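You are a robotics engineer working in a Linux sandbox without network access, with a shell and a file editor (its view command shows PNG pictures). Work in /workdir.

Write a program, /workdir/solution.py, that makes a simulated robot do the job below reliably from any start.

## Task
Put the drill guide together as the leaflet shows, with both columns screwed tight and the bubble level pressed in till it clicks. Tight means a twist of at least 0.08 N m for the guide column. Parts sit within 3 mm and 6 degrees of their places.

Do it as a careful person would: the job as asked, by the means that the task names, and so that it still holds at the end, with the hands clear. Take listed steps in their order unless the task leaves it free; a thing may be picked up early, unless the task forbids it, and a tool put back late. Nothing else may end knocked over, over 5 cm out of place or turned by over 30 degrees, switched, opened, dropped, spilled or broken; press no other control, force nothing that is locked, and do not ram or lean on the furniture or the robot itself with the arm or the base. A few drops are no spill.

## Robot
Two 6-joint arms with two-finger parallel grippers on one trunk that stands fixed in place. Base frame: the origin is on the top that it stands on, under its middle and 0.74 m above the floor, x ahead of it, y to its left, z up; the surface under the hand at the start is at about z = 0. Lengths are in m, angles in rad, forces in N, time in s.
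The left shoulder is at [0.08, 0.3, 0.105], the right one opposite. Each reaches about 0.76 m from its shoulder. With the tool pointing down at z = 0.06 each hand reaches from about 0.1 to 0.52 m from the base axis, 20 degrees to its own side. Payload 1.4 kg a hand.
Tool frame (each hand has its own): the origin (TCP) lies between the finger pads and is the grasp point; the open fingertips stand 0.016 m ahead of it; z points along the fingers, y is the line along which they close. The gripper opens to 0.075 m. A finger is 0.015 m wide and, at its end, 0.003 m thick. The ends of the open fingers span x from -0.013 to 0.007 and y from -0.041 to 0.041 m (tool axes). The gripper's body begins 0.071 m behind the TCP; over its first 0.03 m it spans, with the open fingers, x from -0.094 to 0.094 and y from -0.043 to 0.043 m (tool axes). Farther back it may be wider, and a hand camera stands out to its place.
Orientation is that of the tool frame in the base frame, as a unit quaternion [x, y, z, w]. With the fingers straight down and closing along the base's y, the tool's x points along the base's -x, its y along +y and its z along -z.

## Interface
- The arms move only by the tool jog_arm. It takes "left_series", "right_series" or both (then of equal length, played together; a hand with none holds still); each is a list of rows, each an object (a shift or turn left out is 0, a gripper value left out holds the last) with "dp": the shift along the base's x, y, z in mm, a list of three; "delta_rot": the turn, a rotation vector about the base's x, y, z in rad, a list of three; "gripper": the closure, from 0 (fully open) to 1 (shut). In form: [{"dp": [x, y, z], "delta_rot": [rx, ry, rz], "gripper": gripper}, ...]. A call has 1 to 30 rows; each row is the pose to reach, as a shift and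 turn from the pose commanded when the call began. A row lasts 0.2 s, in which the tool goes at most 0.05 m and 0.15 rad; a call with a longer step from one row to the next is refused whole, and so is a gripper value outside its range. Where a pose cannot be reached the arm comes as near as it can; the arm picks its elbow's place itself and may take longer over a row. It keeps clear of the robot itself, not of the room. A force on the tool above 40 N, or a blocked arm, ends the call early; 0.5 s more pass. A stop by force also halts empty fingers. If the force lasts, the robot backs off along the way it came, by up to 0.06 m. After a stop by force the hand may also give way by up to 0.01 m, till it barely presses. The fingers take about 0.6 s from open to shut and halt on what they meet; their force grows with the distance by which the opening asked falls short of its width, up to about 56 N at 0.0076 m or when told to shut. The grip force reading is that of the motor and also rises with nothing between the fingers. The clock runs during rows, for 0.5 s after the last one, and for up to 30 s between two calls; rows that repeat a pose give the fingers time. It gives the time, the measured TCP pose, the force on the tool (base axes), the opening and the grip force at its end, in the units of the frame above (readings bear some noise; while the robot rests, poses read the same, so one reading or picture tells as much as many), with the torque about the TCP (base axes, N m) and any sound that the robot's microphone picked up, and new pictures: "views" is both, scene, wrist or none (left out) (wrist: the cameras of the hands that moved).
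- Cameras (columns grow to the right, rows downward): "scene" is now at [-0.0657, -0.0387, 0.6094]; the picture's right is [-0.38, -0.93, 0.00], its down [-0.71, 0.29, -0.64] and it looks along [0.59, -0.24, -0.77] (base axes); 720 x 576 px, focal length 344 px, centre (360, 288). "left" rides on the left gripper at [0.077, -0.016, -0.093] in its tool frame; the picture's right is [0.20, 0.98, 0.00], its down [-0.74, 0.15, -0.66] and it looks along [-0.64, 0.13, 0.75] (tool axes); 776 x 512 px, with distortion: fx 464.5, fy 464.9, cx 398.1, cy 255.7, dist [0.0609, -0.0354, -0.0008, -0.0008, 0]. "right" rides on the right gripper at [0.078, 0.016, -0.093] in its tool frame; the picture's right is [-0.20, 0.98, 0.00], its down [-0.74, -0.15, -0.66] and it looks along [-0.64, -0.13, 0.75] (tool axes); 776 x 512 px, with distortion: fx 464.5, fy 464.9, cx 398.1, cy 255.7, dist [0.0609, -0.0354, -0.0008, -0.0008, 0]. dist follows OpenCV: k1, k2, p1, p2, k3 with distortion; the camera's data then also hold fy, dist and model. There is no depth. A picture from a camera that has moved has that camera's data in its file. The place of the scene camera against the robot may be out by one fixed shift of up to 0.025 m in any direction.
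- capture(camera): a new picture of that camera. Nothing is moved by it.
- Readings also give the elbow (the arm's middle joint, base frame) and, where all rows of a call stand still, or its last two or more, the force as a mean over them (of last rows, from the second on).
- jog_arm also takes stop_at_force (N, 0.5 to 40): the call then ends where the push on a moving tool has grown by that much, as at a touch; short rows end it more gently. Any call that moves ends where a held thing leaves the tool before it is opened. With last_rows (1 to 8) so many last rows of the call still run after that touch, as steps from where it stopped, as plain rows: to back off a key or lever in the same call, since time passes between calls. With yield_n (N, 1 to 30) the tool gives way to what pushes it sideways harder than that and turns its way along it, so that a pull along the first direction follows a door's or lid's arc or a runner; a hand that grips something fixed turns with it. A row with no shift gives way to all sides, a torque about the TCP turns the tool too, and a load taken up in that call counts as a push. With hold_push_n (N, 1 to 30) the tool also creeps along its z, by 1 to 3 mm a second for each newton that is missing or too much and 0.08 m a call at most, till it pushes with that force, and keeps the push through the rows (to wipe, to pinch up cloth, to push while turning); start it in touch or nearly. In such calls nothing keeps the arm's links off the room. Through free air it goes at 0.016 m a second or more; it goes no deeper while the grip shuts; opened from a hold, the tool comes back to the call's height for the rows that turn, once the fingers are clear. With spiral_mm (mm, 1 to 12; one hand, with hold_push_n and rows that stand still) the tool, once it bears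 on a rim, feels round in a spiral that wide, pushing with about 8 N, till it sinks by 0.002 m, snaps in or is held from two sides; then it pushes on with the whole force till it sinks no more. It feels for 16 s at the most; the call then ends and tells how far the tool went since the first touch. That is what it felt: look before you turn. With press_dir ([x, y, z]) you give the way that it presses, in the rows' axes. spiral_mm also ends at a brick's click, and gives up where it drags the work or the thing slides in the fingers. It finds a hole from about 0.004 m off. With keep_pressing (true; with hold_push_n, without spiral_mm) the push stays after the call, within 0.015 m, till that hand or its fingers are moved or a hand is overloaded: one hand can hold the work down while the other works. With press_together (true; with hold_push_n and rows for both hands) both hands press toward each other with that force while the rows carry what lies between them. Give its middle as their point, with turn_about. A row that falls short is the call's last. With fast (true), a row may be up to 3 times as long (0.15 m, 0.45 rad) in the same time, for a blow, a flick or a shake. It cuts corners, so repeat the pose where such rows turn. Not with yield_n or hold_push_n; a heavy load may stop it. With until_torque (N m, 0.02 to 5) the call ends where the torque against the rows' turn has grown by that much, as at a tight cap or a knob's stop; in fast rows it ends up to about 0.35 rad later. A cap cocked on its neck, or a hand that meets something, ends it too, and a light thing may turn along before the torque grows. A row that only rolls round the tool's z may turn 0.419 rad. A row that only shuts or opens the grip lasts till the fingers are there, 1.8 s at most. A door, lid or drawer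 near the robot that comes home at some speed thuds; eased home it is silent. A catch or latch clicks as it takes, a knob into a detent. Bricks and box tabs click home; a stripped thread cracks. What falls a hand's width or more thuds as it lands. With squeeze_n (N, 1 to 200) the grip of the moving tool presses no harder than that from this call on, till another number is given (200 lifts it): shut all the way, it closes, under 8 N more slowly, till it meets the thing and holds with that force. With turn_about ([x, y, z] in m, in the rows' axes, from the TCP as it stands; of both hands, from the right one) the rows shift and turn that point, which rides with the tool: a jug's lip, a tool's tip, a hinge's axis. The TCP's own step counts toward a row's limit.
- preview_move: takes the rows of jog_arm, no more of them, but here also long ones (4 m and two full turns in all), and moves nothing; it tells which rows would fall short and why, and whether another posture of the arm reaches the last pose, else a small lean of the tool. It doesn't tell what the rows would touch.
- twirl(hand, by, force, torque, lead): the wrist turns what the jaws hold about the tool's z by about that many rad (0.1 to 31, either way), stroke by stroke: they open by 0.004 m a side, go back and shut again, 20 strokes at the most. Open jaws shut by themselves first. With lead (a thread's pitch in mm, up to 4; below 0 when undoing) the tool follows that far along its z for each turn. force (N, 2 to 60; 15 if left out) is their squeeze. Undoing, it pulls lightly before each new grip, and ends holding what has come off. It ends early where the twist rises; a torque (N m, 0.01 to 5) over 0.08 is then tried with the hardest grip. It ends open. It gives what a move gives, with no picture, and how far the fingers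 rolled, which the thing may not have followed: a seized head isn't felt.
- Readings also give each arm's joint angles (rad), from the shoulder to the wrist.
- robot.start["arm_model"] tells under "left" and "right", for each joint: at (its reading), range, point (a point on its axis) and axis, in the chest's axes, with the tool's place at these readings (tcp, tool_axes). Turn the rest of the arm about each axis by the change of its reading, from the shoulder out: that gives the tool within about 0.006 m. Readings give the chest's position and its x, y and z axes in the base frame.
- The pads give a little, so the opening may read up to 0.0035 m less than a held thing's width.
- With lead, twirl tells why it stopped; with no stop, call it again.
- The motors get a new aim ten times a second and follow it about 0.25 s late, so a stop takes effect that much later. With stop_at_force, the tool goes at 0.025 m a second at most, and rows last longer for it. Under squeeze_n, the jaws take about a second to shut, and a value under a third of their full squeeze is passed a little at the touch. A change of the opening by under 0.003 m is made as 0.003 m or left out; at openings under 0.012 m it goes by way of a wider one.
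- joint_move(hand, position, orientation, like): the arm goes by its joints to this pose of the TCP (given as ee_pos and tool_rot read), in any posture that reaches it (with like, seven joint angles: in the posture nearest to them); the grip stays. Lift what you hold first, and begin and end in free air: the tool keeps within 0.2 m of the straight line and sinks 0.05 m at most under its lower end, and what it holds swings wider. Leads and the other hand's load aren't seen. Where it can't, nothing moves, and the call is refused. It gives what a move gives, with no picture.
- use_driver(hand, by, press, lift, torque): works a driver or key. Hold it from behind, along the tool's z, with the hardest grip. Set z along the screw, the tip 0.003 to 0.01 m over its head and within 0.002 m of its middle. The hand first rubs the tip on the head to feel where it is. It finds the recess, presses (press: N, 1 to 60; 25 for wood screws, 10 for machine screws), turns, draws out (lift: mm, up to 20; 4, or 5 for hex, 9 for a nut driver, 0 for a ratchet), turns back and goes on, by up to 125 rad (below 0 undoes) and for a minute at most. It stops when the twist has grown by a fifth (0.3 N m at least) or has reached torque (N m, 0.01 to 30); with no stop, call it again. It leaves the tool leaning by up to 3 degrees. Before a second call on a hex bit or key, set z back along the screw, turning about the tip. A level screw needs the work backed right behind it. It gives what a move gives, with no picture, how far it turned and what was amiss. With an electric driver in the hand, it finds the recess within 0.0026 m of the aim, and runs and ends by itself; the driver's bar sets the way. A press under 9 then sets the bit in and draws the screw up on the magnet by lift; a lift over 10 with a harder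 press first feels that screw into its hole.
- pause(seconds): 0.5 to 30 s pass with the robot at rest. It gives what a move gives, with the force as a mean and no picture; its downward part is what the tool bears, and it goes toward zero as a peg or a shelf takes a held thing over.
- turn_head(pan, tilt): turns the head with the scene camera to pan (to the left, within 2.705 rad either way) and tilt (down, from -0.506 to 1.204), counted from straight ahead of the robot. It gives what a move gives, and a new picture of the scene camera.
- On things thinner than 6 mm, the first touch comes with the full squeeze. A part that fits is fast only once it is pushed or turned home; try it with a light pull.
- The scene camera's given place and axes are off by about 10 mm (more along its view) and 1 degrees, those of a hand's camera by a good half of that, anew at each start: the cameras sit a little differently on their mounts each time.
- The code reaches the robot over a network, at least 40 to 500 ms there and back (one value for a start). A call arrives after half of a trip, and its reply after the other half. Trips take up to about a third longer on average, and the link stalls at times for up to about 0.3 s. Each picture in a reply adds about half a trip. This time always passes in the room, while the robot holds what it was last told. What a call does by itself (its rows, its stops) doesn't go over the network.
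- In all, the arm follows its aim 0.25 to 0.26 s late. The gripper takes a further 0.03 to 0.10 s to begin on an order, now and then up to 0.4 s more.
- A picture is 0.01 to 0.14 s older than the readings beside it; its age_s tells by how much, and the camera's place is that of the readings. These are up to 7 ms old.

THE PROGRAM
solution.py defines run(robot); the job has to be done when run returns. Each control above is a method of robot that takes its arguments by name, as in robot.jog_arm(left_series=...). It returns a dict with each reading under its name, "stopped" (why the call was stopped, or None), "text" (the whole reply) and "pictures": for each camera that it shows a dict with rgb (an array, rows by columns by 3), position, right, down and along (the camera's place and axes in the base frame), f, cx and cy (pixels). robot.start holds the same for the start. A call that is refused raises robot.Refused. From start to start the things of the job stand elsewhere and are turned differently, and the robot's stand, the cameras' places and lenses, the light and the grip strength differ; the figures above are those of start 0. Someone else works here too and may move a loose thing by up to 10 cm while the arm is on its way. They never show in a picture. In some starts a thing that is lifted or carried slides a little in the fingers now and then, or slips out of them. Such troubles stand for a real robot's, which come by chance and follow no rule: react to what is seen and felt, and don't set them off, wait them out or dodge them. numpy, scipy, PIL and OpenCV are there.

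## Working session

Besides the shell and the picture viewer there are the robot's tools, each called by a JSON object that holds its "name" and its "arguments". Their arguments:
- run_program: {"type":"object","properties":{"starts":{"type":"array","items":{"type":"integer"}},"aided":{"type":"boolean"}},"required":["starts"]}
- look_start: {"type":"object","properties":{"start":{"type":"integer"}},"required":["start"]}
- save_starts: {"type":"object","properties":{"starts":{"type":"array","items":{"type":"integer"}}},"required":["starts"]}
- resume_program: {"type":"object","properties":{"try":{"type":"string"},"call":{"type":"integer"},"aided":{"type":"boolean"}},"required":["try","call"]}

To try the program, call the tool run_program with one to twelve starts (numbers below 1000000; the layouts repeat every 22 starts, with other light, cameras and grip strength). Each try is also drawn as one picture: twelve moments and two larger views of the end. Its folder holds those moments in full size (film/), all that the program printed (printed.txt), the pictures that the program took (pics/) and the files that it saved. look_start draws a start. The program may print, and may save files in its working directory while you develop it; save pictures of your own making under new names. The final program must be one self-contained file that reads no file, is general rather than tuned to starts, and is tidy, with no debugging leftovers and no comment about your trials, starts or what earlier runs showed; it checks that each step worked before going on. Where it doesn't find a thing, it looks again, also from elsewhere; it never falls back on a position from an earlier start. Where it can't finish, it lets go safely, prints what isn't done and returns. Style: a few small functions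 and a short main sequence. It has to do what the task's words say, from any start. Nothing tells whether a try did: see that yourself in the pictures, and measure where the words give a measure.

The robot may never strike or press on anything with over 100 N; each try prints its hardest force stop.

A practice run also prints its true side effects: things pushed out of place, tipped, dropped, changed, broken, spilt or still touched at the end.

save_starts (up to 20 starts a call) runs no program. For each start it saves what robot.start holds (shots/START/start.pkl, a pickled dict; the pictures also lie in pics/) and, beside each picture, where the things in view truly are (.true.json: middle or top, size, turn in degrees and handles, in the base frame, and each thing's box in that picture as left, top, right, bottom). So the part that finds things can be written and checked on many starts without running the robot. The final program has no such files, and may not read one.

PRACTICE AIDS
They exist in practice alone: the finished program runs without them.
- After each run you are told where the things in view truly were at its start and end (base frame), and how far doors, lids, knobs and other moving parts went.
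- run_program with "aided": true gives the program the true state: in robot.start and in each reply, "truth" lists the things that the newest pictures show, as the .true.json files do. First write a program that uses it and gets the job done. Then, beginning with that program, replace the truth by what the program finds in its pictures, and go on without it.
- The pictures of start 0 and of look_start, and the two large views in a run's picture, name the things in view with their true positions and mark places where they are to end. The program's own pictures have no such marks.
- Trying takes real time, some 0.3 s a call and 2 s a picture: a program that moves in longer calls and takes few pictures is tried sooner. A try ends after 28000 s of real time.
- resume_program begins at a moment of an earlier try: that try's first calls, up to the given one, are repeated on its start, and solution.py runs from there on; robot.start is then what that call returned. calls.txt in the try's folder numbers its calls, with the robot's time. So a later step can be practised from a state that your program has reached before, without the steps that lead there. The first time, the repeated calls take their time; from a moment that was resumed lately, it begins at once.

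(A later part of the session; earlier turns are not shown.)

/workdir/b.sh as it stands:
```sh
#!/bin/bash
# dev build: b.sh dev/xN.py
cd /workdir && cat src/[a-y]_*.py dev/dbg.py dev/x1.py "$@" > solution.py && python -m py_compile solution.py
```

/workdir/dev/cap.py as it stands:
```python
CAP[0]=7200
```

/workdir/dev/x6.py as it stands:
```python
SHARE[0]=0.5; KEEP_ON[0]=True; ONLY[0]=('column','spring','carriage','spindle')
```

```bash
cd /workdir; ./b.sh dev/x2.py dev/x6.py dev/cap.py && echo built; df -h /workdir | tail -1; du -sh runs
```

```text
built
/dev/vda        252G  4.9G   77G   7% /
3.3G	runs
```

{"name": "run_program", "arguments": {"starts": [101,102,104,105,110,111,112,113,114,115], "aided": true}}

```text
start 101: the program ran to its end; ended at 1609 s after 919 calls; force stops 0; side effects: none; picture: runs/037_start101/film.png
truly, at the start (base frame, m): drill guide base middle [0.411, -0.103, 0.033], turned -1.0 degrees; guide bushing middle [0.195, -0.193, 0.026], turned -1.0 degrees; fence pin middle [0.247, -0.193, 0.033], turned -1.0 degrees; fence pin middle [0.293, -0.194, 0.033], turned -1.0 degrees; return spring middle [0.223, -0.129, 0.047], turned -1.0 degrees; return spring middle [0.288, -0.13, 0.047], turned -1.0 degrees; guide carriage middle [0.591, -0.147, 0.024], turned -1.0 degrees; drill spindle middle [0.611, -0.066, 0.079], turned -1.0 degrees; bubble level middle [0.55, -0.202, 0.02], turned -1.0 degrees; guide column middle [0.186, -0.066, 0.087], turned -1.0 degrees; guide column middle [0.261, -0.066, 0.087], turned -1.0 degrees; drill guide leaflet middle [0.472, 0.121, 0.133], turned -2.0 degrees; drill guide parts board middle [0.411, -0.133, 0.013], turned -1.0 degrees; bit stand middle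 [0.612, -0.067, 0.043], turned -1.0 degrees
truly, at the end (base frame, m): drill guide base middle [0.411, -0.103, 0.033], turned -1.0 degrees; guide bushing middle [0.411, -0.103, 0.041], turned -71.0 degrees; fence pin middle [0.388, -0.067, 0.049], turned -10.0 degrees; fence pin middle [0.436, -0.067, 0.049], turned -8.0 degrees; return spring middle [0.364, -0.102, 0.077], turned -14.0 degrees; return spring middle [0.459, -0.103, 0.077], turned -14.0 degrees; guide carriage middle [0.411, -0.104, 0.124], turned -1.0 degrees; drill spindle middle [0.411, -0.104, 0.109], turned 49.0 degrees; bubble level middle [0.411, -0.137, 0.044], turned -15.0 degrees; guide column middle [0.363, -0.103, 0.117], turned 85.0 degrees; guide column middle [0.459, -0.104, 0.117], turned -8.0 degrees; drill guide leaflet middle [0.472, 0.121, 0.133], turned -2.0 degrees; drill guide parts board middle [0.411, -0.133, 0.013], turned -1.0 degrees; bit stand middle [0.611, -0.067, 0.043], turned -1.0 degrees
real 3876 cpu 600 pics 322

start 102: the program ran to its end; ended at 2323 s after 984 calls; force stops 0; side effects: none; picture: runs/037_start102/film.png
truly, at the start (base frame, m): drill guide base middle [0.404, -0.11, 0.033], turned 3.0 degrees; guide bushing middle [0.195, -0.215, 0.026], turned 3.0 degrees; fence pin middle [0.247, -0.212, 0.033], turned 3.0 degrees; fence pin middle [0.292, -0.209, 0.033], turned 3.0 degrees; return spring middle [0.218, -0.149, 0.047], turned 3.0 degrees; return spring middle [0.283, -0.145, 0.047], turned 3.0 degrees; guide carriage middle [0.586, -0.142, 0.024], turned 3.0 degrees; drill spindle middle [0.602, -0.06, 0.079], turned 3.0 degrees; bubble level middle [0.549, -0.2, 0.02], turned 3.0 degrees; guide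 column middle [0.177, -0.088, 0.087], turned 3.0 degrees; guide column middle [0.252, -0.084, 0.087], turned 3.0 degrees; drill guide leaflet middle [0.428, 0.162, 0.133], turned 16.0 degrees; drill guide parts board middle [0.406, -0.14, 0.013], turned 3.0 degrees; bit stand middle [0.602, -0.061, 0.043], turned 3.0 degrees
truly, at the end (base frame, m): drill guide base middle [0.404, -0.111, 0.033], turned 3.0 degrees; guide bushing middle [0.405, -0.11, 0.041], turned 3.0 degrees; fence pin middle [0.378, -0.076, 0.049], turned 3.0 degrees; fence pin middle [0.426, -0.073, 0.049], turned 3.0 degrees; return spring middle [0.356, -0.113, 0.077], turned 34.0 degrees; return spring middle [0.452, -0.107, 0.077], turned -8.0 degrees; guide carriage middle [0.405, -0.111, 0.124], turned 3.0 degrees; drill spindle middle [0.405, -0.11, 0.109], turned -67.0 degrees; bubble level middle [0.406, -0.145, 0.044], turned -30.0 degrees; guide column middle [0.357, -0.113, 0.117], turned 3.0 degrees; guide column middle [0.452, -0.108, 0.117], turned 119.0 degrees; drill guide leaflet middle [0.428, 0.162, 0.133], turned 16.0 degrees; drill guide parts board middle [0.406, -0.14, 0.013], turned 3.0 degrees; bit stand middle [0.602, -0.061, 0.043], turned 3.0 degrees
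real 4979 cpu 1161 pics 337

start 104: the program ran to its end; ended at 3287 s after 1184 calls; force stops 0; side effects: none; picture: runs/037_start104/film.png
truly, at the start (base frame, m): drill guide base middle [0.403, -0.115, 0.033], turned -1.0 degrees; guide bushing middle [0.187, -0.205, 0.026], turned -1.0 degrees; fence pin middle [0.239, -0.206, 0.033], turned -1.0 degrees; fence pin middle [0.285, -0.206, 0.033], turned -1.0 degrees; return spring middle [0.215, -0.141, 0.047], turned -1.0 degrees; return spring middle [0.28, -0.142, 0.047], turned -1.0 degrees; guide carriage middle [0.583, -0.159, 0.024], turned -1.0 degrees; drill spindle middle [0.603, -0.079, 0.079], turned -1.0 degrees; bubble level middle [0.542, -0.215, 0.02], turned -1.0 degrees; guide column middle [0.179, -0.078, 0.087], turned -1.0 degrees; guide column middle [0.254, -0.079, 0.087], turned -1.0 degrees; drill guide leaflet middle [0.434, 0.166, 0.133], turned 4.0 degrees; drill guide parts board middle [0.403, -0.145, 0.013], turned -1.0 degrees; bit stand middle [0.604, -0.08, 0.043], turned -1.0 degrees
truly, at the end (base frame, m): drill guide base middle [0.404, -0.115, 0.033], turned -1.0 degrees; guide bushing middle [0.405, -0.115, 0.041], turned -71.0 degrees; fence pin middle [0.381, -0.079, 0.049], turned -11.0 degrees; fence pin middle [0.429, -0.079, 0.049], turned -11.0 degrees; return spring middle [0.356, -0.114, 0.077], turned -31.0 degrees; return spring middle [0.452, -0.116, 0.077], turned -14.0 degrees; guide carriage middle [0.405, -0.115, 0.124], turned 0.0 degrees; drill spindle middle [0.532, -0.05, 0.02], turned -88.0 degrees; bubble level middle [0.404, -0.149, 0.044], turned -27.0 degrees; guide column middle [0.356, -0.114, 0.117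], turned -164.0 degrees; guide column middle [0.452, -0.115, 0.117], turned 172.0 degrees; drill guide leaflet middle [0.434, 0.166, 0.133], turned 4.0 degrees; drill guide parts board middle [0.404, -0.144, 0.013], turned -1.0 degrees; bit stand middle [0.605, -0.08, 0.043], turned -1.0 degrees
v,s.arm,s.kit,tag or TAG[0],b)
                                                  ~~~~~^^^^^^^^^^^^^^^
  File "solution.py", line 763, in look
    view, known = arm.picture(), self.known()
                  ~~~~~~~~~~~^^
  File "solution.py", line 666, in picture
    return View(self.robot.capture(camera="right")["pictures"]["right"], self.camera, self.fingers)
                ~~~~~~~~~~~~~~~~~~^^^^^^^^^^^^^^^^
  File "solution.py", line 1669, in call
    if time.time()-T0>CAP[0]: raise RuntimeError('time cap')
                              ^^^^^^^^^^^^^^^^^^^^^^^^^^^^^^
RuntimeError: time cap

real 7201 cpu 2347 pics 421

start 105: the program ran to its end; ended at 1232 s after 749 calls; force stops 0; side effects: none; picture: runs/037_start105/film.png
truly, at the start (base frame, m): drill guide base middle [0.4, -0.105, 0.033], turned 0.0 degrees; guide bushing middle [0.185, -0.197, 0.026], turned 0.0 degrees; fence pin middle [0.237, -0.197, 0.033], turned 0.0 degrees; fence pin middle [0.283, -0.197, 0.033], turned 0.0 degrees; return spring middle [0.212, -0.133, 0.047], turned 0.0 degrees; return spring middle [0.277, -0.133, 0.047], turned 0.0 degrees; guide carriage middle [0.58, -0.147, 0.024], turned 0.0 degrees; drill spindle middle [0.6, -0.066, 0.079], turned 0.0 degrees; bubble level middle [0.54, -0.203, 0.02], turned 0.0 degrees; guide column middle [0.175, -0.07, 0.087], turned 0.0 degrees; guide column middle [0.25, -0.07, 0.087], turned 0.0 degrees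; drill guide leaflet middle [0.479, 0.143, 0.133], turned -7.0 degrees; drill guide parts board middle [0.4, -0.135, 0.013], turned 0.0 degrees; bit stand middle [0.6, -0.067, 0.043], turned 0.0 degrees
truly, at the end (base frame, m): drill guide base middle [0.4, -0.105, 0.033], turned 0.0 degrees; guide bushing middle [0.401, -0.105, 0.041], turned -10.0 degrees; fence pin middle [0.377, -0.069, 0.049], turned 0.0 degrees; fence pin middle [0.424, -0.069, 0.049], turned 0.0 degrees; return spring middle [0.352, -0.104, 0.077], turned -10.0 degrees; return spring middle [0.449, -0.105, 0.077], turned -10.0 degrees; guide carriage middle [0.4, -0.105, 0.124], turned 0.0 degrees; drill spindle middle [0.401, -0.106, 0.109], turned -3.0 degrees; bubble level middle [0.4, -0.139, 0.044], turned 0.0 degrees; guide column middle [0.352, -0.105, 0.117], turned 4.0 degrees; guide column middle [0.448, -0.105, 0.117], turned -8.0 degrees; drill guide leaflet middle [0.479, 0.143, 0.133], turned -7.0 degrees; drill guide parts board middle [0.4, -0.135, 0.013], turned 0.0 degrees; bit stand middle [0.6, -0.067, 0.043], turned 0.0 degrees
real 2859 cpu 311 pics 253

start 110: the program ran to its end; ended at 1724 s after 807 calls; force stops 0; side effects: none; picture: runs/037_start110/film.png
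truly, at the start (base frame, m): drill guide base middle [0.415, -0.108, 0.033], turned -4.0 degrees; guide bushing middle [0.195, -0.185, 0.026], turned -4.0 degrees; fence pin middle [0.247, -0.189, 0.033], turned -4.0 degrees; fence pin middle [0.293, -0.192, 0.033], turned -4.0 degrees; return spring middle [0.226, -0.123, 0.047], turned -4.0 degrees; return spring middle [0.291, -0.127, 0.047], turned -4.0 degrees; guide carriage middle [0.592, -0.161, 0.024], turned -4.0 degrees; drill spindle middle [0.617, -0.082, 0.079], turned -4.0 degrees; bubble level middle [0.549, -0.215, 0.02], turned -4.0 degrees; guide column middle [0.193, -0.058, 0.087], turned -4.0 degrees; guide column middle [0.268, -0.063, 0.087], turned -4.0 degrees; drill guide leaflet middle [0.451, 0.154, 0.133], turned 9.0 degrees; drill guide parts board middle [0.413, -0.137, 0.013], turned -4.0 degrees; bit stand middle [0.617, -0.083, 0.043], turned -4.0 degrees
truly, at the end (base frame, m): drill guide base middle [0.416, -0.108, 0.033], turned -4.0 degrees; guide bushing middle [0.416, -0.108, 0.041], turned -13.0 degrees; fence pin middle [0.394, -0.07, 0.049], turned -14.0 degrees; fence pin middle [0.442, -0.073, 0.049], turned -13.0 degrees; return spring middle [0.367, -0.105, 0.077], turned -4.0 degrees; return spring middle [0.463, -0.11, 0.077], turned -12.0 degrees; guide carriage middle [0.416, -0.108, 0.124], turned -4.0 degrees; drill spindle middle [0.416, -0.108, 0.109], turned 57.0 degrees; bubble level middle [0.414, -0.142, 0.044], turned -13.0 degrees; guide column middle [0.368, -0.105, 0.117], turned -9.0 degrees; guide column middle [0.464, -0.111, 0.117], turned 114.0 degrees; drill guide leaflet middle [0.451, 0.154, 0.133], turned 9.0 degrees; drill guide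 parts board middle [0.414, -0.138, 0.013], turned -4.0 degrees; bit stand middle [0.618, -0.083, 0.043], turned -4.0 degrees
real 3823 cpu 536 pics 270

start 111: the program ran to its end; ended at 1423 s after 817 calls; force stops 0; side effects: none; picture: runs/037_start111/film.png
truly, at the start (base frame, m): drill guide base middle [0.405, -0.108, 0.033], turned -2.0 degrees; guide bushing middle [0.187, -0.192, 0.026], turned -2.0 degrees; fence pin middle [0.239, -0.194, 0.033], turned -2.0 degrees; fence pin middle [0.285, -0.195, 0.033], turned -2.0 degrees; return spring middle [0.216, -0.129, 0.047], turned -2.0 degrees; return spring middle [0.281, -0.131, 0.047], turned -2.0 degrees; guide carriage middle [0.583, -0.157, 0.024], turned -2.0 degrees; drill spindle middle [0.606, -0.077, 0.079], turned -2.0 degrees; bubble level middle [0.541, -0.211, 0.02], turned -2.0 degrees; guide column middle [0.181, -0.065, 0.087], turned -2.0 degrees; guide column middle [0.256, -0.067, 0.087], turned -2.0 degrees; drill guide leaflet middle [0.484, 0.152, 0.133], turned -1.0 degrees; drill guide parts board middle [0.404, -0.138, 0.013], turned -2.0 degrees; bit stand middle [0.606, -0.077, 0.043], turned -2.0 degrees
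truly, at the end (base frame, m): drill guide base middle [0.405, -0.109, 0.033], turned -2.0 degrees; guide bushing middle [0.405, -0.109, 0.041], turned -72.0 degrees; fence pin middle [0.383, -0.072, 0.049], turned -13.0 degrees; fence pin middle [0.43, -0.074, 0.049], turned -12.0 degrees; return spring middle [0.357, -0.106, 0.077], turned -22.0 degrees; return spring middle [0.453, -0.11, 0.077], turned -11.0 degrees; guide carriage middle [0.405, -0.109, 0.124], turned -2.0 degrees; drill spindle middle [0.405, -0.109, 0.109], turned 58.0 degrees; bubble level middle [0.404, -0.142, 0.044], turned -12.0 degrees; guide column middle [0.357, -0.107, 0.117], turned 59.0 degrees; guide column middle [0.453, -0.11, 0.117], turned -18.0 degrees; drill guide leaflet middle [0.484, 0.152, 0.133], turned -1.0 degrees; drill guide parts board middle [0.404, -0.138, 0.013], turned -2.0 degrees; bit stand middle [0.606, -0.078, 0.043], turned -2.0 degrees
real 3321 cpu 418 pics 283

start 112: the program ran to its end; ended at 2598 s after 666 calls; force stops 0; side effects: none; picture: runs/037_start112/film.png
truly, at the start (base frame, m): drill guide base middle [0.405, -0.112, 0.033], turned 0.0 degrees; guide bushing middle [0.19, -0.204, 0.026], turned 0.0 degrees; fence pin middle [0.242, -0.204, 0.033], turned 0.0 degrees; fence pin middle [0.288, -0.204, 0.033], turned 0.0 degrees; return spring middle [0.217, -0.14, 0.047], turned 0.0 degrees; return spring middle [0.282, -0.14, 0.047], turned 0.0 degrees; guide carriage middle [0.585, -0.153, 0.024], turned 0.0 degrees; drill spindle middle [0.604, -0.073, 0.079], turned 0.0 degrees; bubble level middle [0.545, -0.21, 0.02], turned 0.0 degrees; guide column middle [0.179, -0.077, 0.087], turned 0.0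 degrees; guide column middle [0.254, -0.077, 0.087], turned 0.0 degrees; drill guide leaflet middle [0.505, 0.168, 0.133], turned 18.0 degrees; drill guide parts board middle [0.405, -0.142, 0.013], turned 0.0 degrees; bit stand middle [0.604, -0.073, 0.043], turned 0.0 degrees
truly, at the end (base frame, m): drill guide base middle [0.404, -0.111, 0.033], turned 0.0 degrees; guide bushing middle [0.404, -0.111, 0.041], turned -11.0 degrees; fence pin middle [0.379, -0.076, 0.049], turned -10.0 degrees; fence pin middle [0.427, -0.075, 0.049], turned -9.0 degrees; return spring middle [0.216, -0.14, 0.047], turned 0.0 degrees; return spring middle [0.281, -0.139, 0.047], turned 0.0 degrees; guide carriage middle [0.489, -0.215, 0.024], turned 0.0 degrees; drill spindle middle [0.603, -0.072, 0.079], turned 0.0 degrees; bubble level middle [0.404, -0.145, 0.044], turned 0.0 degrees; guide column middle [0.033, -0.043, 0.008], turned 135.0 degrees; guide column middle [0.452, -0.111, 0.117], turned -6.0 degrees; drill guide leaflet middle [0.505, 0.168, 0.133], turned 18.0 degrees; drill guide parts board middle [0.404, -0.141, 0.013], turned 0.0 degrees; bit stand middle [0.604, -0.073, 0.043], turned 0.0 degrees
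column : the column was not found
real 5831 cpu 2056 pics 249

start 113: the program ran to its end; ended at 1814 s after 907 calls; force stops 0; side effects: none; picture: runs/037_start113/film.png
truly, at the start (base frame, m): drill guide base middle [0.409, -0.118, 0.033], turned 0.0 degrees; guide bushing middle [0.195, -0.212, 0.026], turned 0.0 degrees; fence pin middle [0.247, -0.211, 0.033], turned 0.0 degrees; fence pin middle [0.293, -0.211, 0.033], turned 0.0 degrees; return spring middle [0.221, -0.147, 0.047], turned 0.0 degrees; return spring middle [0.286, -0.147, 0.047], turned 0.0 degrees; guide carriage middle [0.589, -0.159, 0.024], turned 0.0 degrees; drill spindle middle [0.609, -0.079, 0.079], turned 0.0 degrees; bubble level middle [0.55, -0.216, 0.02], turned 0.0 degrees; guide column middle [0.184, -0.085, 0.087], turned 0.0 degrees; guide column middle [0.259, -0.084, 0.087], turned 0.0 degrees; drill guide leaflet middle [0.425, 0.13, 0.133], turned 16.0 degrees; drill guide parts board middle [0.409, -0.148, 0.013], turned 0.0 degrees; bit stand middle [0.609, -0.079, 0.043], turned 0.0 degrees
truly, at the end (base frame, m): drill guide base middle [0.41, -0.118, 0.033], turned 0.0 degrees; guide bushing middle [0.409, -0.118, 0.041], turned 1.0 degrees; fence pin middle [0.385, -0.082, 0.049], turned -2.0 degrees; fence pin middle [0.433, -0.082, 0.049], turned -1.0 degrees; return spring middle [0.361, -0.118, 0.077], turned 34.0 degrees; return spring middle [0.457, -0.119, 0.077], turned -17.0 degrees; guide carriage middle [0.409, -0.119, 0.124], turned 0.0 degrees; drill spindle middle [0.409, -0.119, 0.109], turned 36.0 degrees; bubble level middle [0.41, -0.152, 0.044], turned 11.0 degrees; guide column middle [0.362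, -0.118, 0.117], turned 4.0 degrees; guide column middle [0.458, -0.118, 0.117], turned -151.0 degrees; drill guide leaflet middle [0.425, 0.13, 0.133], turned 16.0 degrees; drill guide parts board middle [0.41, -0.148, 0.013], turned 0.0 degrees; bit stand middle [0.609, -0.079, 0.043], turned 0.0 degrees
real 4081 cpu 599 pics 320

start 114: the program ran to its end; ended at 1587 s after 483 calls; force stops 0; side effects: guide column1 on the floor; picture: runs/037_start114/film.png
truly, at the start (base frame, m): drill guide base middle [0.403, -0.122, 0.033], turned -1.0 degrees; guide bushing middle [0.185, -0.208, 0.026], turned -1.0 degrees; fence pin middle [0.237, -0.209, 0.033], turned -1.0 degrees; fence pin middle [0.283, -0.211, 0.033], turned -1.0 degrees; return spring middle [0.214, -0.145, 0.047], turned -1.0 degrees; return spring middle [0.279, -0.146, 0.047], turned -1.0 degrees; guide carriage middle [0.582, -0.168, 0.024], turned -1.0 degrees; drill spindle middle [0.603, -0.088, 0.079], turned -1.0 degrees; bubble level middle [0.54, -0.223, 0.02], turned -1.0 degrees; guide column middle [0.179, -0.081, 0.087], turned -1.0 degrees; guide column middle [0.254, -0.083, 0.087], turned -1.0 degrees; drill guide leaflet middle [0.442, 0.156, 0.133], turned 4.0 degrees; drill guide parts board middle [0.402, -0.152, 0.013], turned -1.0 degrees; bit stand middle [0.604, -0.089, 0.043], turned -1.0 degrees
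truly, at the end (base frame, m): drill guide base middle [0.403, -0.122, 0.033], turned -1.0 degrees; guide bushing middle [0.403, -0.122, 0.041], turned -10.0 degrees; fence pin middle [0.38, -0.085, 0.049], turned -11.0 degrees; fence pin middle [0.428, -0.087, 0.049], turned -12.0 degrees; return spring middle [0.214, -0.145, 0.047], turned -1.0 degrees; return spring middle [0.279, -0.147, 0.047], turned -7.0 degrees; guide carriage middle [0.49, -0.227, 0.024], turned -1.0 degrees; drill spindle middle [0.603, -0.088, 0.079], turned -1.0 degrees; bubble level middle [0.402, -0.156, 0.044], turned 0.0 degrees; guide column middle [0.179, -0.081, 0.087], turned -1.0 degrees; drill guide leaflet middle [0.442, 0.156, 0.133], turned 4.0 degrees; drill guide parts board middle [0.402, -0.152, 0.013], turned -1.0 degrees; bit stand middle [0.604, -0.089, 0.043], turned -1.0 degrees
column : the column was not found
real 4213 cpu 1403 pics 186

start 115: the program ran to its end; ended at 1878 s after 923 calls; force stops 0; side effects: none; picture: runs/037_start115/film.png
truly, at the start (base frame, m): drill guide base middle [0.404, -0.102, 0.033], turned 3.0 degrees; return spring middle [0.283, -0.136, 0.047], turned 3.0 degrees; guide carriage middle [0.586, -0.134, 0.024], turned 3.0 degrees; drill guide leaflet middle [0.459, 0.148, 0.133], turned 5.0 degrees; drill guide parts board middle [0.406, -0.132, 0.013], turned 3.0 degrees; bit stand middle [0.602, -0.054, 0.043], turned 3.0 degrees; pack bottom shell middle [0.466, 0.121, -0.183], turned 0.0 degrees; battery parts board middle [0.466, 0.091, -0.188], turned 0.0 degrees; contact carrier middle [0.631, 0.186, -0.176], turned 0.0 degrees
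truly, at the end (base frame, m): drill guide base middle [0.405, -0.102, 0.033], turned 3.0 degrees; guide bushing middle [0.405, -0.102, 0.041], turned -6.0 degrees; fence pin middle [0.427, -0.065, 0.049], turned 3.0 degrees; return spring middle [0.357, -0.105, 0.077], turned 6.0 degrees; return spring middle [0.452, -0.1, 0.077], turned -21.0 degrees; guide carriage middle [0.405, -0.102, 0.124], turned 3.0 degrees; drill spindle middle [0.405, -0.102, 0.109], turned -6.0 degrees; bubble level middle [0.406, -0.136, 0.044], turned 3.0 degrees; guide column middle [0.357, -0.104, 0.117], turned -3.0 degrees; guide column middle [0.453, -0.099, 0.117], turned 136.0 degrees; drill guide leaflet middle [0.459, 0.148, 0.133], turned 5.0 degrees; drill guide parts board middle [0.406, -0.132, 0.013], turned 3.0 degrees; bit stand middle [0.602, -0.054, 0.043], turned 3.0 degrees; pack bottom shell middle [0.466, 0.121, -0.183], turned 0.0 degrees; battery parts board middle [0.466, 0.091, -0.188], turned 0.0 degrees; contact carrier middle [0.631, 0.186, -0.176], turned 0.0 degrees
real 4282 cpu 753 pics 319
```

```bash
cd /workdir; cp dev/final_a.py solution.py; cat dev/s2.sh dev/t.sh; ls runs/037_start104; for s in 104 112 114; do echo == $s; grep -n "DROP\|TROUBLE\|#### step" runs/037_start$s/log.txt | cut -c1-150; done
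```

```text
#!/bin/bash
# shorter trace: s2.sh run [width]; collapses repeats
grep -nE '^####|^== (put_down|gauge|check_base|retire)|   > (found|DROP|best_pinch|rest)|!!|TROUBLE|>> .*(left the tool|thud)|SLID|Traceback' runs/$1/trace.txt | sed -E 's/\[[0-9]+\] t[0-9]+ .*>> />> /; s/(e column|ence pin|n spring|carriage| spindle) \[/[/g; s/ +/ /g' | cut -c1-${2:-150}
#!/bin/bash
# compact trace lines a..b: t.sh run a b [width]
sed -n "$2,$3p" runs/$1/trace.txt | sed -E 's/ M\[[^]]*\]//; s/>> stopped in row (.).*(left the tool|force).*/STOP \1 \2/; s/tcp.*fix/fix/; s/(e column|ence pin|n spring|carriage| spindle) \[/[/g; s/ +/ /g' | cut -c1-${4:-150}
calls.txt
film
film.png
log.pkl
pics
printed.txt
solution.py
trace.txt
v003.jpg
v004.jpg
v005.jpg
v006.jpg
v007.jpg
v008.jpg
v009.jpg
v010.jpg
v011.jpg
v012.jpg
v013.jpg
v014.jpg
v015.jpg
v016.jpg
v017.jpg
v018.jpg
v019.jpg
v020.jpg
v021.jpg
v022.jpg
v023.jpg
v024.jpg
v025.jpg
v026.jpg
v027.jpg
v028.jpg
v029.jpg
v030.jpg
v031.jpg
v032.jpg
v033.jpg
v034.jpg
v035.jpg
v036.jpg
v037.jpg
v038.jpg
v039.jpg
v040.jpg
v041.jpg
v042.jpg
v043.jpg
v044.jpg
v045.jpg
v046.jpg
v047.jpg
v048.jpg
v049.jpg
v050.jpg
v051.jpg
v052.jpg
v053.jpg
v054.jpg
v055.jpg
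v056.jpg
v057.jpg
v058.jpg
v059.jpg
v060.jpg
v061.jpg
v062.jpg
v063.jpg
v064.jpg
v065.jpg
v066.jpg
v067.jpg
v068.jpg
v069.jpg
v070.jpg
v071.jpg
v072.jpg
v073.jpg
v074.jpg
v075.jpg
v076.jpg
v077.jpg
v078.jpg
v079.jpg
v080.jpg
v081.jpg
v082.jpg
v083.jpg
v084.jpg
v085.jpg
v086.jpg
v087.jpg
v088.jpg
v089.jpg
v090.jpg
v091.jpg
v092.jpg
v093.jpg
v094.jpg
v095.jpg
v096.jpg
v097.jpg
v098.jpg
v099.jpg
v100.jpg
v101.jpg
v102.jpg
v103.jpg
v104.jpg
v105.jpg
v106.jpg
v107.jpg
v108.jpg
v109.jpg
v110.jpg
v111.jpg
v112.jpg
v113.jpg
v114.jpg
v115.jpg
v116.jpg
v117.jpg
v118.jpg
v119.jpg
v120.jpg
v121.jpg
v122.jpg
v123.jpg
v124.jpg
v125.jpg
v126.jpg
v127.jpg
v128.jpg
v129.jpg
v130.jpg
v131.jpg
v132.jpg
v133.jpg
v134.jpg
v135.jpg
v136.jpg
v137.jpg
v138.jpg
v139.jpg
v140.jpg
v141.jpg
v142.jpg
v143.jpg
v144.jpg
v145.jpg
v146.jpg
v147.jpg
v148.jpg
v149.jpg
v150.jpg
v151.jpg
v152.jpg
v153.jpg
v154.jpg
v155.jpg
v156.jpg
v157.jpg
v158.jpg
v159.jpg
v160.jpg
v161.jpg
v162.jpg
v163.jpg
v164.jpg
v165.jpg
v166.jpg
v167.jpg
v168.jpg
v169.jpg
v170.jpg
v171.jpg
v172.jpg
v173.jpg
v174.jpg
v175.jpg
v176.jpg
v177.jpg
v178.jpg
v179.jpg
v180.jpg
v181.jpg
v182.jpg
v183.jpg
v184.jpg
v185.jpg
v186.jpg
v187.jpg
v188.jpg
v189.jpg
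v190.jpg
v191.jpg
v192.jpg
v193.jpg
v194.jpg
v195.jpg
v196.jpg
v197.jpg
v198.jpg
v199.jpg
v200.jpg
v201.jpg
v202.jpg
v203.jpg
v204.jpg
v205.jpg
v206.jpg
v207.jpg
v208.jpg
v209.jpg
v210.jpg
v211.jpg
v212.jpg
v213.jpg
v214.jpg
v215.jpg
v216.jpg
v217.jpg
v218.jpg
v219.jpg
v220.jpg
v221.jpg
v222.jpg
v223.jpg
v224.jpg
v225.jpg
v226.jpg
v227.jpg
v228.jpg
v229.jpg
v230.jpg
v231.jpg
v232.jpg
v233.jpg
v234.jpg
v235.jpg
v236.jpg
v237.jpg
v238.jpg
v239.jpg
v240.jpg
v241.jpg
v242.jpg
v243.jpg
v244.jpg
v245.jpg
v246.jpg
v247.jpg
v248.jpg
v249.jpg
v250.jpg
v251.jpg
v252.jpg
v253.jpg
v254.jpg
v255.jpg
v256.jpg
v257.jpg
v258.jpg
v259.jpg
v260.jpg
v261.jpg
v262.jpg
v263.jpg
v264.jpg
v265.jpg
v266.jpg
v267.jpg
v268.jpg
v269.jpg
v270.jpg
v271.jpg
v272.jpg
v273.jpg
v274.jpg
v275.jpg
v276.jpg
v277.jpg
v278.jpg
v279.jpg
v280.jpg
v281.jpg
v282.jpg
v283.jpg
v284.jpg
v285.jpg
v286.jpg
v287.jpg
v288.jpg
v289.jpg
v290.jpg
v291.jpg
v292.jpg
v293.jpg
v294.jpg
v295.jpg
v296.jpg
v297.jpg
v298.jpg
v299.jpg
v300.jpg
v301.jpg
v302.jpg
v303.jpg
v304.jpg
v305.jpg
v306.jpg
v307.jpg
v308.jpg
v309.jpg
v310.jpg
v311.jpg
v312.jpg
v313.jpg
v314.jpg
v315.jpg
v316.jpg
v317.jpg
v318.jpg
v319.jpg
v320.jpg
v321.jpg
v322.jpg
v323.jpg
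v324.jpg
v325.jpg
v326.jpg
v327.jpg
v328.jpg
v329.jpg
v330.jpg
v331.jpg
v332.jpg
v333.jpg
v334.jpg
v335.jpg
v336.jpg
v337.jpg
v338.jpg
v339.jpg
v340.jpg
v341.jpg
v342.jpg
v343.jpg
v344.jpg
v345.jpg
v346.jpg
v347.jpg
v348.jpg
v349.jpg
v350.jpg
v351.jpg
v352.jpg
v353.jpg
v354.jpg
v355.jpg
v356.jpg
v357.jpg
v358.jpg
v359.jpg
v360.jpg
v361.jpg
v362.jpg
v363.jpg
v364.jpg
v365.jpg
v366.jpg
v367.jpg
v368.jpg
v369.jpg
v370.jpg
v371.jpg
v372.jpg
v373.jpg
v374.jpg
v375.jpg
v376.jpg
v377.jpg
v378.jpg
v379.jpg
v380.jpg
v381.jpg
v382.jpg
v383.jpg
v384.jpg
v385.jpg
v386.jpg
v387.jpg
v388.jpg
v389.jpg
v390.jpg
v391.jpg
v392.jpg
v393.jpg
v394.jpg
v395.jpg
v396.jpg
v397.jpg
v398.jpg
v399.jpg
v400.jpg
v401.jpg
v402.jpg
v403.jpg
v404.jpg
v405.jpg
v406.jpg
v407.jpg
v408.jpg
v409.jpg
v410.jpg
v411.jpg
v412.jpg
v413.jpg
v414.jpg
v415.jpg
v416.jpg
v417.jpg
v418.jpg
v419.jpg
v420.jpg
v421.jpg
== 104
== 112
== 114grep: runs/037_start104/log.txt: No such file or directory
grep: runs/037_start112/log.txt: No such file or directory
grep: runs/037_start114/log.txt: No such file or directory
```

```bash
cd /workdir; for s in 104 112 114; do echo == $s; dev/s2.sh 037_start$s 130 | grep -v "#### step \(finding\|bushing\|fence\|bubble\)" | tail -32; done
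```

```text
== 104
694: > found mid[ 277. -226. 28.] t107 dir-94 TRUE [178. -78. 87.] y0.0 t0 | [ 286. -238. 29.] y-3.0 t107 cpu 120
698: > best_pinch at 65 az 86 lean 55 tool tilt 52 cpu 26.3
712:== put_down column
713: > rest 1.0 mid[ 352. -231. 87.] t0 dir-92
929:#### step column
954: > DROP mid[180. -59. 165.] t0 dir-133 w 0.0
1051: > found mid[31. 31. 8.] t92 dir170 TRUE [ 130. -138. 16.] y-44.0 t96 | [ 452. -115. 117.] y172.0 t0 cpu 398
1053:== check_base
1058: !! best_pinch the hand has no room at the column
1090: > found mid[ 127. -117. 16.] t96 dir-132 TRUE [ 130. -138. 16.] y-44.0 t96 | [ 452. -115. 117.] y172.0 t0 cpu 93
1092:== check_base
1103: > best_pinch at 45 az 47 lean 90 tool tilt 12 cpu 20.7
1119:== put_down column
1120: > rest -0.6 mid[ 351. -230. 20.] t90 dir-55
1152: > best_pinch at 45 az -55 lean 55 tool tilt 35 cpu 15.1
1167:== put_down column
1168: > rest 1.0 mid[ 353. -231. 87.] t0 dir-103
1363:#### step spring
1384: held [-123.9 -26.6 70.4] t 1 SLID [ 216. -140. 47.] y-1.0 t0 | [ 281. -140. 117.] y-10.0 t0
1390: > DROP mid[ 277. -131. 166.] t0 dir-107 w 0.7
1406: > found mid[ 277. -130. 47.] t0 dir79 TRUE [ 216. -140. 47.] y-1.0 t0 | [ 281. -141. 47.] y-7.0 t0 cpu 25
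1480:#### step spring
1503: > DROP mid[ 212. -125. 127.] t0 dir-20 w 0.0
1519: > found mid[ 212. -125. 47.] t0 dir155 TRUE [ 216. -140. 47.] y-1.0 t0 | [ 452. -116. 77.] y-14.0 t0 cpu 20
1539: >> stopped in row 6 (right hand): the held thing left the tool; the commanded pose is now the measured one
1540: !! lift the spring did not come up
1556: > found mid[ 212. -125. 47.] t0 dir163 TRUE [ 216. -139. 47.] y-15.0 t0 | [ 452. -116. 77.] y-14.0 t0 cpu 24
1627:#### step carriage
1691:#### step spindle
1717: >> heard: thud
1719: > DROP mid[ 551. -113. 194.] t0 dir-83 w 0.0
1790:Traceback (most recent call last):
== 112
235:#### step setting the carriage aside
290:#### step column
315: > DROP mid[254. -78. 167.] t1 dir-131 w 0.5
421: > found mid[23. 2. 14.] t97 dir171 TRUE [180. -77. 87.] y0.0 t0 | [254. -77. 87.] y4.0 t0 cpu 558
423:== check_base
428: !! best_pinch the hand has no room at the column
450: > found mid[253. -77. 86.] t0 dir-52 TRUE [178. -77. 87.] y0.0 t0 | [253. -76. 87.] y-6.0 t0 cpu 48
452:== check_base
625:#### step column
649: > DROP mid[178. -75. 137.] t0 dir-82 w 0.0
762: > found mid[ 34. -39. 7.] t90 dir-135 TRUE [ 33. -43. 8.] y135.0 t90 | [ 452. -111. 117.] y-6.0 t0 cpu 442
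764:== check_base
780: > best_pinch at 125 az -135 lean 70 tool tilt 20 cpu 15.7
788: !! pick the hand was held up on its way to the column
897: !! find the column was not found
997: !! find the column was not found
998:TROUBLE the column was not found
999:== retire
== 114
239:#### step setting the carriage aside
297:#### step column
322: > DROP mid[256. -88. 167.] t1 dir-96 w 0.0
341: > found mid[ 181. -122. 20.] t90 dir-143 TRUE [179. -81. 87.] y-1.0 t0 | [ 177. -118. 20.] y126.0 t90 cpu 63
350: > best_pinch at 125 az 37 lean 55 tool tilt 34 cpu 23.4
360: !! pick the hand was held up on its way to the column
381: > found mid[ 179. -122. 19.] t90 dir-143 TRUE [179. -81. 87.] y-1.0 t0 | [ 177. -118. 20.] y126.0 t90 cpu 64
390: > best_pinch at 125 az 37 lean 70 tool tilt 28 cpu 20.1
406:== put_down column
407: > rest -0.8 mid[ 363. -245. 20.] t90 dir-126
450: !! put_down the column is not where it should be
469: > found mid[ 210. -177. 25.] t86 dir-144 TRUE [179. -81. 87.] y-1.0 t0 | [ 208. -172. 25.] y122.0 t86 cpu 57
478: > best_pinch at 125 az 38 lean 70 tool tilt 33 cpu 15.1
492:== put_down column
493: > rest -0.8 mid[ 363. -244. 20.] t90 dir-126
534: !! let_go a pose is out of reach
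552: > found mid[ 199. -251. 22.] t102 dir-117 TRUE [179. -81. 87.] y-1.0 t0 | [ 194. -247. 22.] y-90.0 t101 cpu 73
557: > best_pinch at 65 az 65 lean 55 tool tilt 47 cpu 28.1
571:== put_down column
572: > rest 1.0 mid[ 363. -245. 87.] t0 dir-35
615: >> right hand out of reach, approached as far as the arm can: row 1 (row 1: the arm would meet the robot's body; short by 0.0
621: !! put_down the column is not where it should be
701: !! find the column was not found
764: !! find the column was not found
765:TROUBLE the column was not found
766:== retire
```

```bash
cd /workdir; dev/t.sh 037_start114 388 452 170
```

```text
 [245] preview_move right hand would fall short: row 1, 2, 3, 4 (row 1: the arm would meet the robot's body; short by 0.008 m and 0.419 rad; no clear posture reaches the 
 [246] preview_move every row is in reach
 > best_pinch at 125 az 37 lean 70 tool tilt 28 cpu 20.1
== pick column
 [247] t448 n2 dp[0 0 0] dr[0. 0. 0.] g0.63 -> [ 127.3 -177.9 121.8] F[-0.5 -0.1 0. ] w28.0 gf0.0
 route [array([ 125., -176., 116.]), array([ 126., -171., 84.]), array([ 135., -152., 71.])] cpu 0.1
 [248] t449 n3 dp[-1.6 6.4 -4.6] dr[ 3. -9.5 -4. ] -> [ 125.4 -171.6 116.9] F[-0.5 0.6 1.4] w28.0 gf0.2
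 [249] t451 n4 dp[ 2.7 5.9 -31.1] dr[ -1.3 -12.7 -11.6] -> [ 129.4 -166.3 85.6] F[0.3 0.2 1.2] w28.0 gf0.0
 [250] t452 n2 dp[ 7.4 19.6 -12.5] dr[-0.2 -6.4 -1.3] -> [ 136.1 -148.5 72.7] F[-0.3 -1.9 0. ] w28.0 gf0.1
 pic91 pick fix[ 0. -0.7 -0.9] boar400/0.91 base142/0.90 colu180/0.88 colu34/0.82 spri16/0.94 spri40/0.90 carr172/0.76
 [252] t454 n3 dp[ 1. 2.5 -20.4] dr[0.2 0.1 0.3] stop_at_force=25 -> [ 136.1 -145. 54.5] F[ 0. 1.4 -0.3] w28.0 gf0.0
 pic92 pick fix[ 0.4 -0.1 0. ] boar384/0.89 base118/0.92 colu167/0.89 colu14/1.00 spri13/0.92 spri22/0.73 carr172/0.79
 [254] t457 n4 dp[ 1. -0.7 -24.7] dr[-0.2 -0. 0. ] stop_at_force=25 -> [ 137.9 -145.6 29.7] F[-0.9 2.7 0.4] w28.0 gf0.1
 pic93 pick fix[-0.2 0.5 0. ] boar337/0.86 base100/0.90 colu226/0.91 colu13/1.00 carr172/0.80
 [256] t459 n4 dp[0 0 0] dr[0. 0. 0.] g1.00 squeeze_n=50 -> [ 138. -145.5 29.5] F[-1.3 2.6 1.3] w15.3 gf51.5
 pic94 pick fix[-0.8 0.1 0.3] boar344/0.82 base112/0.90 leve33/0.70 colu124/0.93 spri19/0.58 spri10/0.10 carr172/0.73
 column [-164. 45.2 8.1] r[ 106.2 36.2 -105.2] [179. -81. 87.] y-1.0 t0 | [ 177. -117. 20.] y126.0 t90
 [258] t461 n4 dp[-0. -0.2 30.1] dr[ 0. -0. 0.] -> [ 137.8 -146.5 58.2] F[ 0.2 0.6 -2.9] w15.3 gf51.8
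== put_down column
 > rest -0.8 mid[ 363. -245. 20.] t90 dir-126
== carry_over column [ 3. -60.]
== lift column
 [259] t463 n3 dp[-0. -0.1 20. ] dr[-0. 0. 0.] -> [ 137.3 -146. 77.7] F[ 1.2 -0.9 -2.8] w15.3 gf52.0
 pic95 lift fix[ 0.6 -0.5 -0.3] boar364/0.92 base133/0.91 leve61/0.54 colu42/0.86 spri43/0.86 spri29/0.31 carr200/0.73 colu134/0.90
 held [-164.1 45.7 57.3] t 91 [179. -81. 87.] y-1.0 t0 | [ 177. -118. 68.] y126.0 t90
 yaw 1.0 145.0
 route [array([ 117., -176., 108.]), array([ 330., -289., 105.]), array([ 331., -289., 56.])] cpu 0.9
 [261] t467 n3 dp[-18.6 -22.8 33.2] dr[ 4.5 -6.1 0.3] -> [ 116.7 -169.7 108.4] F[ 0.4 0.9 -2.8] w15.3 gf51.5
 [262] t468 n11 dp[ 209.6 -117. -2.4] dr[ 9. 19.9 19.5] -> [ 165.2 -200.8 109.3] F[ 0.5 1.1 -1.6] w15.3 gf51.6 >> right hand out of reach, approached as far as the arm ca
 [263] t469 n9 dp[162.5 -86.1 -51.5] dr[ 5.9 17. 13.5] -> [ 165.2 -200.9 109.3] F[ 0.4 0.1 -2.2] w15.3 gf52.1 >> right hand out of reach, approached as far as the arm can
 pic96 lift fix[-0.5 -0.8 1. ] boar367/0.91 base122/0.67 pin18/1.00 leve25/0.76 colu127/0.98 spri68/0.96 carr256/0.73 colu134/0.88
 held [-140.8 1.1 100.4] t 96 [179. -81. 87.] y-1.0 t0 | [ 202. -168. 105.] y130.0 t95
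 [265] t473 n26 dp[162.6 -85.7 -74.5] dr[ 5.9 16.6 13.2] -> [ 165.2 -200.9 109.2] F[ 1. 1.1 -1.9] w15.3 gf52.2 >> right hand out of reach, approached as far as the arm ca
 pic97 lift fix[-0. -0. 0.] boar367/0.91 base121/0.67 pin18/1.00 leve25/0.76 colu127/1.00 spri68/0.94 carr256/0.78 colu134/0.88
 held [-140.4 1.2 100.1] t 96 [179. -81. 87.] y-1.0 t0 | [ 202. -168. 105.] y130.0 t95
 [267] t475 n19 dp[113.1 -60.3 -52.3] dr[ 4.1 11.7 9.1] -> [ 166.1 -201.7 108.7] F[-0.4 0.7 -0.5] w15.3 gf52.1 >> right hand out of reach, approached as far as the arm ca
 pic98 lift fix[-0.5 0.7 -0.1] boar369/0.91 base122/0.68 pin16/0.88 leve27/0.74 colu126/0.99 spri67/0.97 carr256/0.80 colu134/0.87
 held [-140.2 1.5 99.4] t 96 [179. -81. 87.] y-1.0 t0 | [ 202. -168. 104.] y130.0 t95
 [269] t477 n19 dp[112.7 -60.2 -51.9] dr[ 4.1 11.7 8.9] -> [ 166.1 -201.7 108.7] F[-0.7 1.3 -1. ] w15.3 gf51.3 >> right hand out of reach, approached as far as the arm ca
 pic99 lift fix[-0. -0.1 -0. ] boar368/0.91 base122/0.67 pin17/0.82 leve27/0.74 colu126/0.98 spri67/0.94 carr256/0.78 colu134/0.92
 held [-140. 1.4 99.2] t 96 [179. -81. 87.] y-1.0 t0 | [ 202. -168. 104.] y130.0 t95
 [271] t478 n19 dp[112.6 -60.2 -51.9] dr[ 4.2 11.7 8.9] -> [ 166.1 -201.8 108.7] F[-0.7 0.7 -0.3] w15.3 gf51.9 >> right hand out of reach, approached as far as the arm ca
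 pic100 lift fix[-0. 0.1 -0.1] boar368/0.90 base122/0.66 pin17/0.88 leve27/0.74 colu126/1.00 spri67/0.96 carr256/0.81 colu134/0.89
 held [-140. 1.4 99.1] t 95 [179. -81. 87.] y-1.0 t0 | [ 202. -168. 104.] y130.0 t95
 [273] t480 n19 dp[112.6 -60.1 -51.8] dr[ 4.2 11.6 8.9] -> [ 166.1 -201.8 108.6] F[-1.5 1.2 -2.1] w15.3 gf52.1 >> right hand out of reach, approached as far as the arm ca
 pic101 lift fix[ 0. -0. 0.1] boar369/0.89 base122/0.66 pin17/0.82 leve26/0.77 colu126/0.99 spri67/0.96 carr256/0.79 colu134/0.91
 held [-139.9 1.5 99.1] t 96 [179. -81. 87.] y-1.0 t0 | [ 202. -168. 104.] y130.0 t95
 [275] t482 n19 dp[112.5 -60.1 -51.8] dr[ 4.2 11.7 8.9] -> [ 166.1 -201.8 108.6] F[-0.8 0.8 -2.1] w15.3 gf51.9 >> right hand out of reach, approached as far as the arm ca
 pic102 lift fix[-0. -0. -0.] boar369/0.90 base122/0.68 pin17/0.88 leve25/0.72 colu126/0.99 spri67/0.96 carr256/0.81 colu134/0.91
 held [-139.9 1.3 99. ] t 95 [179. -81. 87.] y-1.0 t0 | [ 202. -168. 104.] y130.0 t95
 [277] t483 n30 dp[ 98.7 -53.1 1.8] dr[ 3.7 10.3 7.8] stop_at_force=12 -> [ 166.1 -201.8 108.6] F[ 0. 0.6 -2. ] w15.3 gf52.0 >> right hand out of reach, approached as far
 [278] t484 n19 dp[ 62.2 -32.4 1.6] dr[2.5 6.1 5. ] stop_at_force=12 -> [ 166.1 -201.8 108.6] F[-0.6 1. -2.1] w15.3 gf51.6 >> right hand out of reach, approached as far a
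 pic103 lift fix[ 0. -0. -0.1] boar370/0.89 base121/0.69 pin17/0.82 leve25/0.76 colu126/0.99 spri67/0.97 carr256/0.78 colu134/0.89
 held [-139.8 1.3 98.9] t 95 [179. -81. 87.] y-1.0 t0 | [ 202. -168. 104.] y130.0 t95
== let_go column board
 [280] t486 n2 dp[0 0 0] dr[0. 0. 0.] g0.63 -> [ 166.6 -200.9 109.1] F[-0.3 0.3 0.6] w28.3 gf0.1
 [281] t487 n4 dp[-18.9 -12.5 9.9] dr[ 0.1 -0.1 0.1] -> [ 166.7 -200.8 109.1] F[-0.9 0.6 -0.8] w28.3 gf0.0 >> right hand out of reach, approached as far as the arm can: r
 pic104 let_go fix[ 0.2 -0. 0.4] boar355/0.82 base110/0.64 pin24/0.71 pin23/1.00 colu226/0.36 colu104/0.92 spri32/0.56 spri79/0.29 carr256/0.80
 column [-139.5 1.5 99.2] r[107.4 42.3 -97.9] [179. -81. 87.] y-1.0 t0 | [ 208. -172. 25.] y122.0 t86
 [283] t489 n4 dp[-18.9 -12.5 9.9] dr[ 0.1 -0.1 0.1] -> [ 166.7 -200.8 109.2] F[-0.5 0.7 -0.7] w28.3 gf0.0 >> right hand out of reach, approached as far as the arm can: r
 pic105 let_go fix[ 0. 0.1 -0. ] boar355/0.82 base112/0.59 pin23/1.00 pin20/1.00 colu220/0.40 colu104/0.94 spri34/0.56 spri82/0.29 carr256/0.81
 column [-140. 1.1 100.3] r[107. 42.7 -97.5] [179. -81. 87.] y-1.0 t0 | [ 208. -172. 25.] y122.0 t86
 !! put_down the column is not where it should be
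== recover column [48 0]
 [285] t490 n2 dp[0 0 0] dr[0. 0. 0.] g0.63 -> [ 166.7 -200.8 109.2] F[-0.3 0.1 -0.4] w28.3 gf0.2
```

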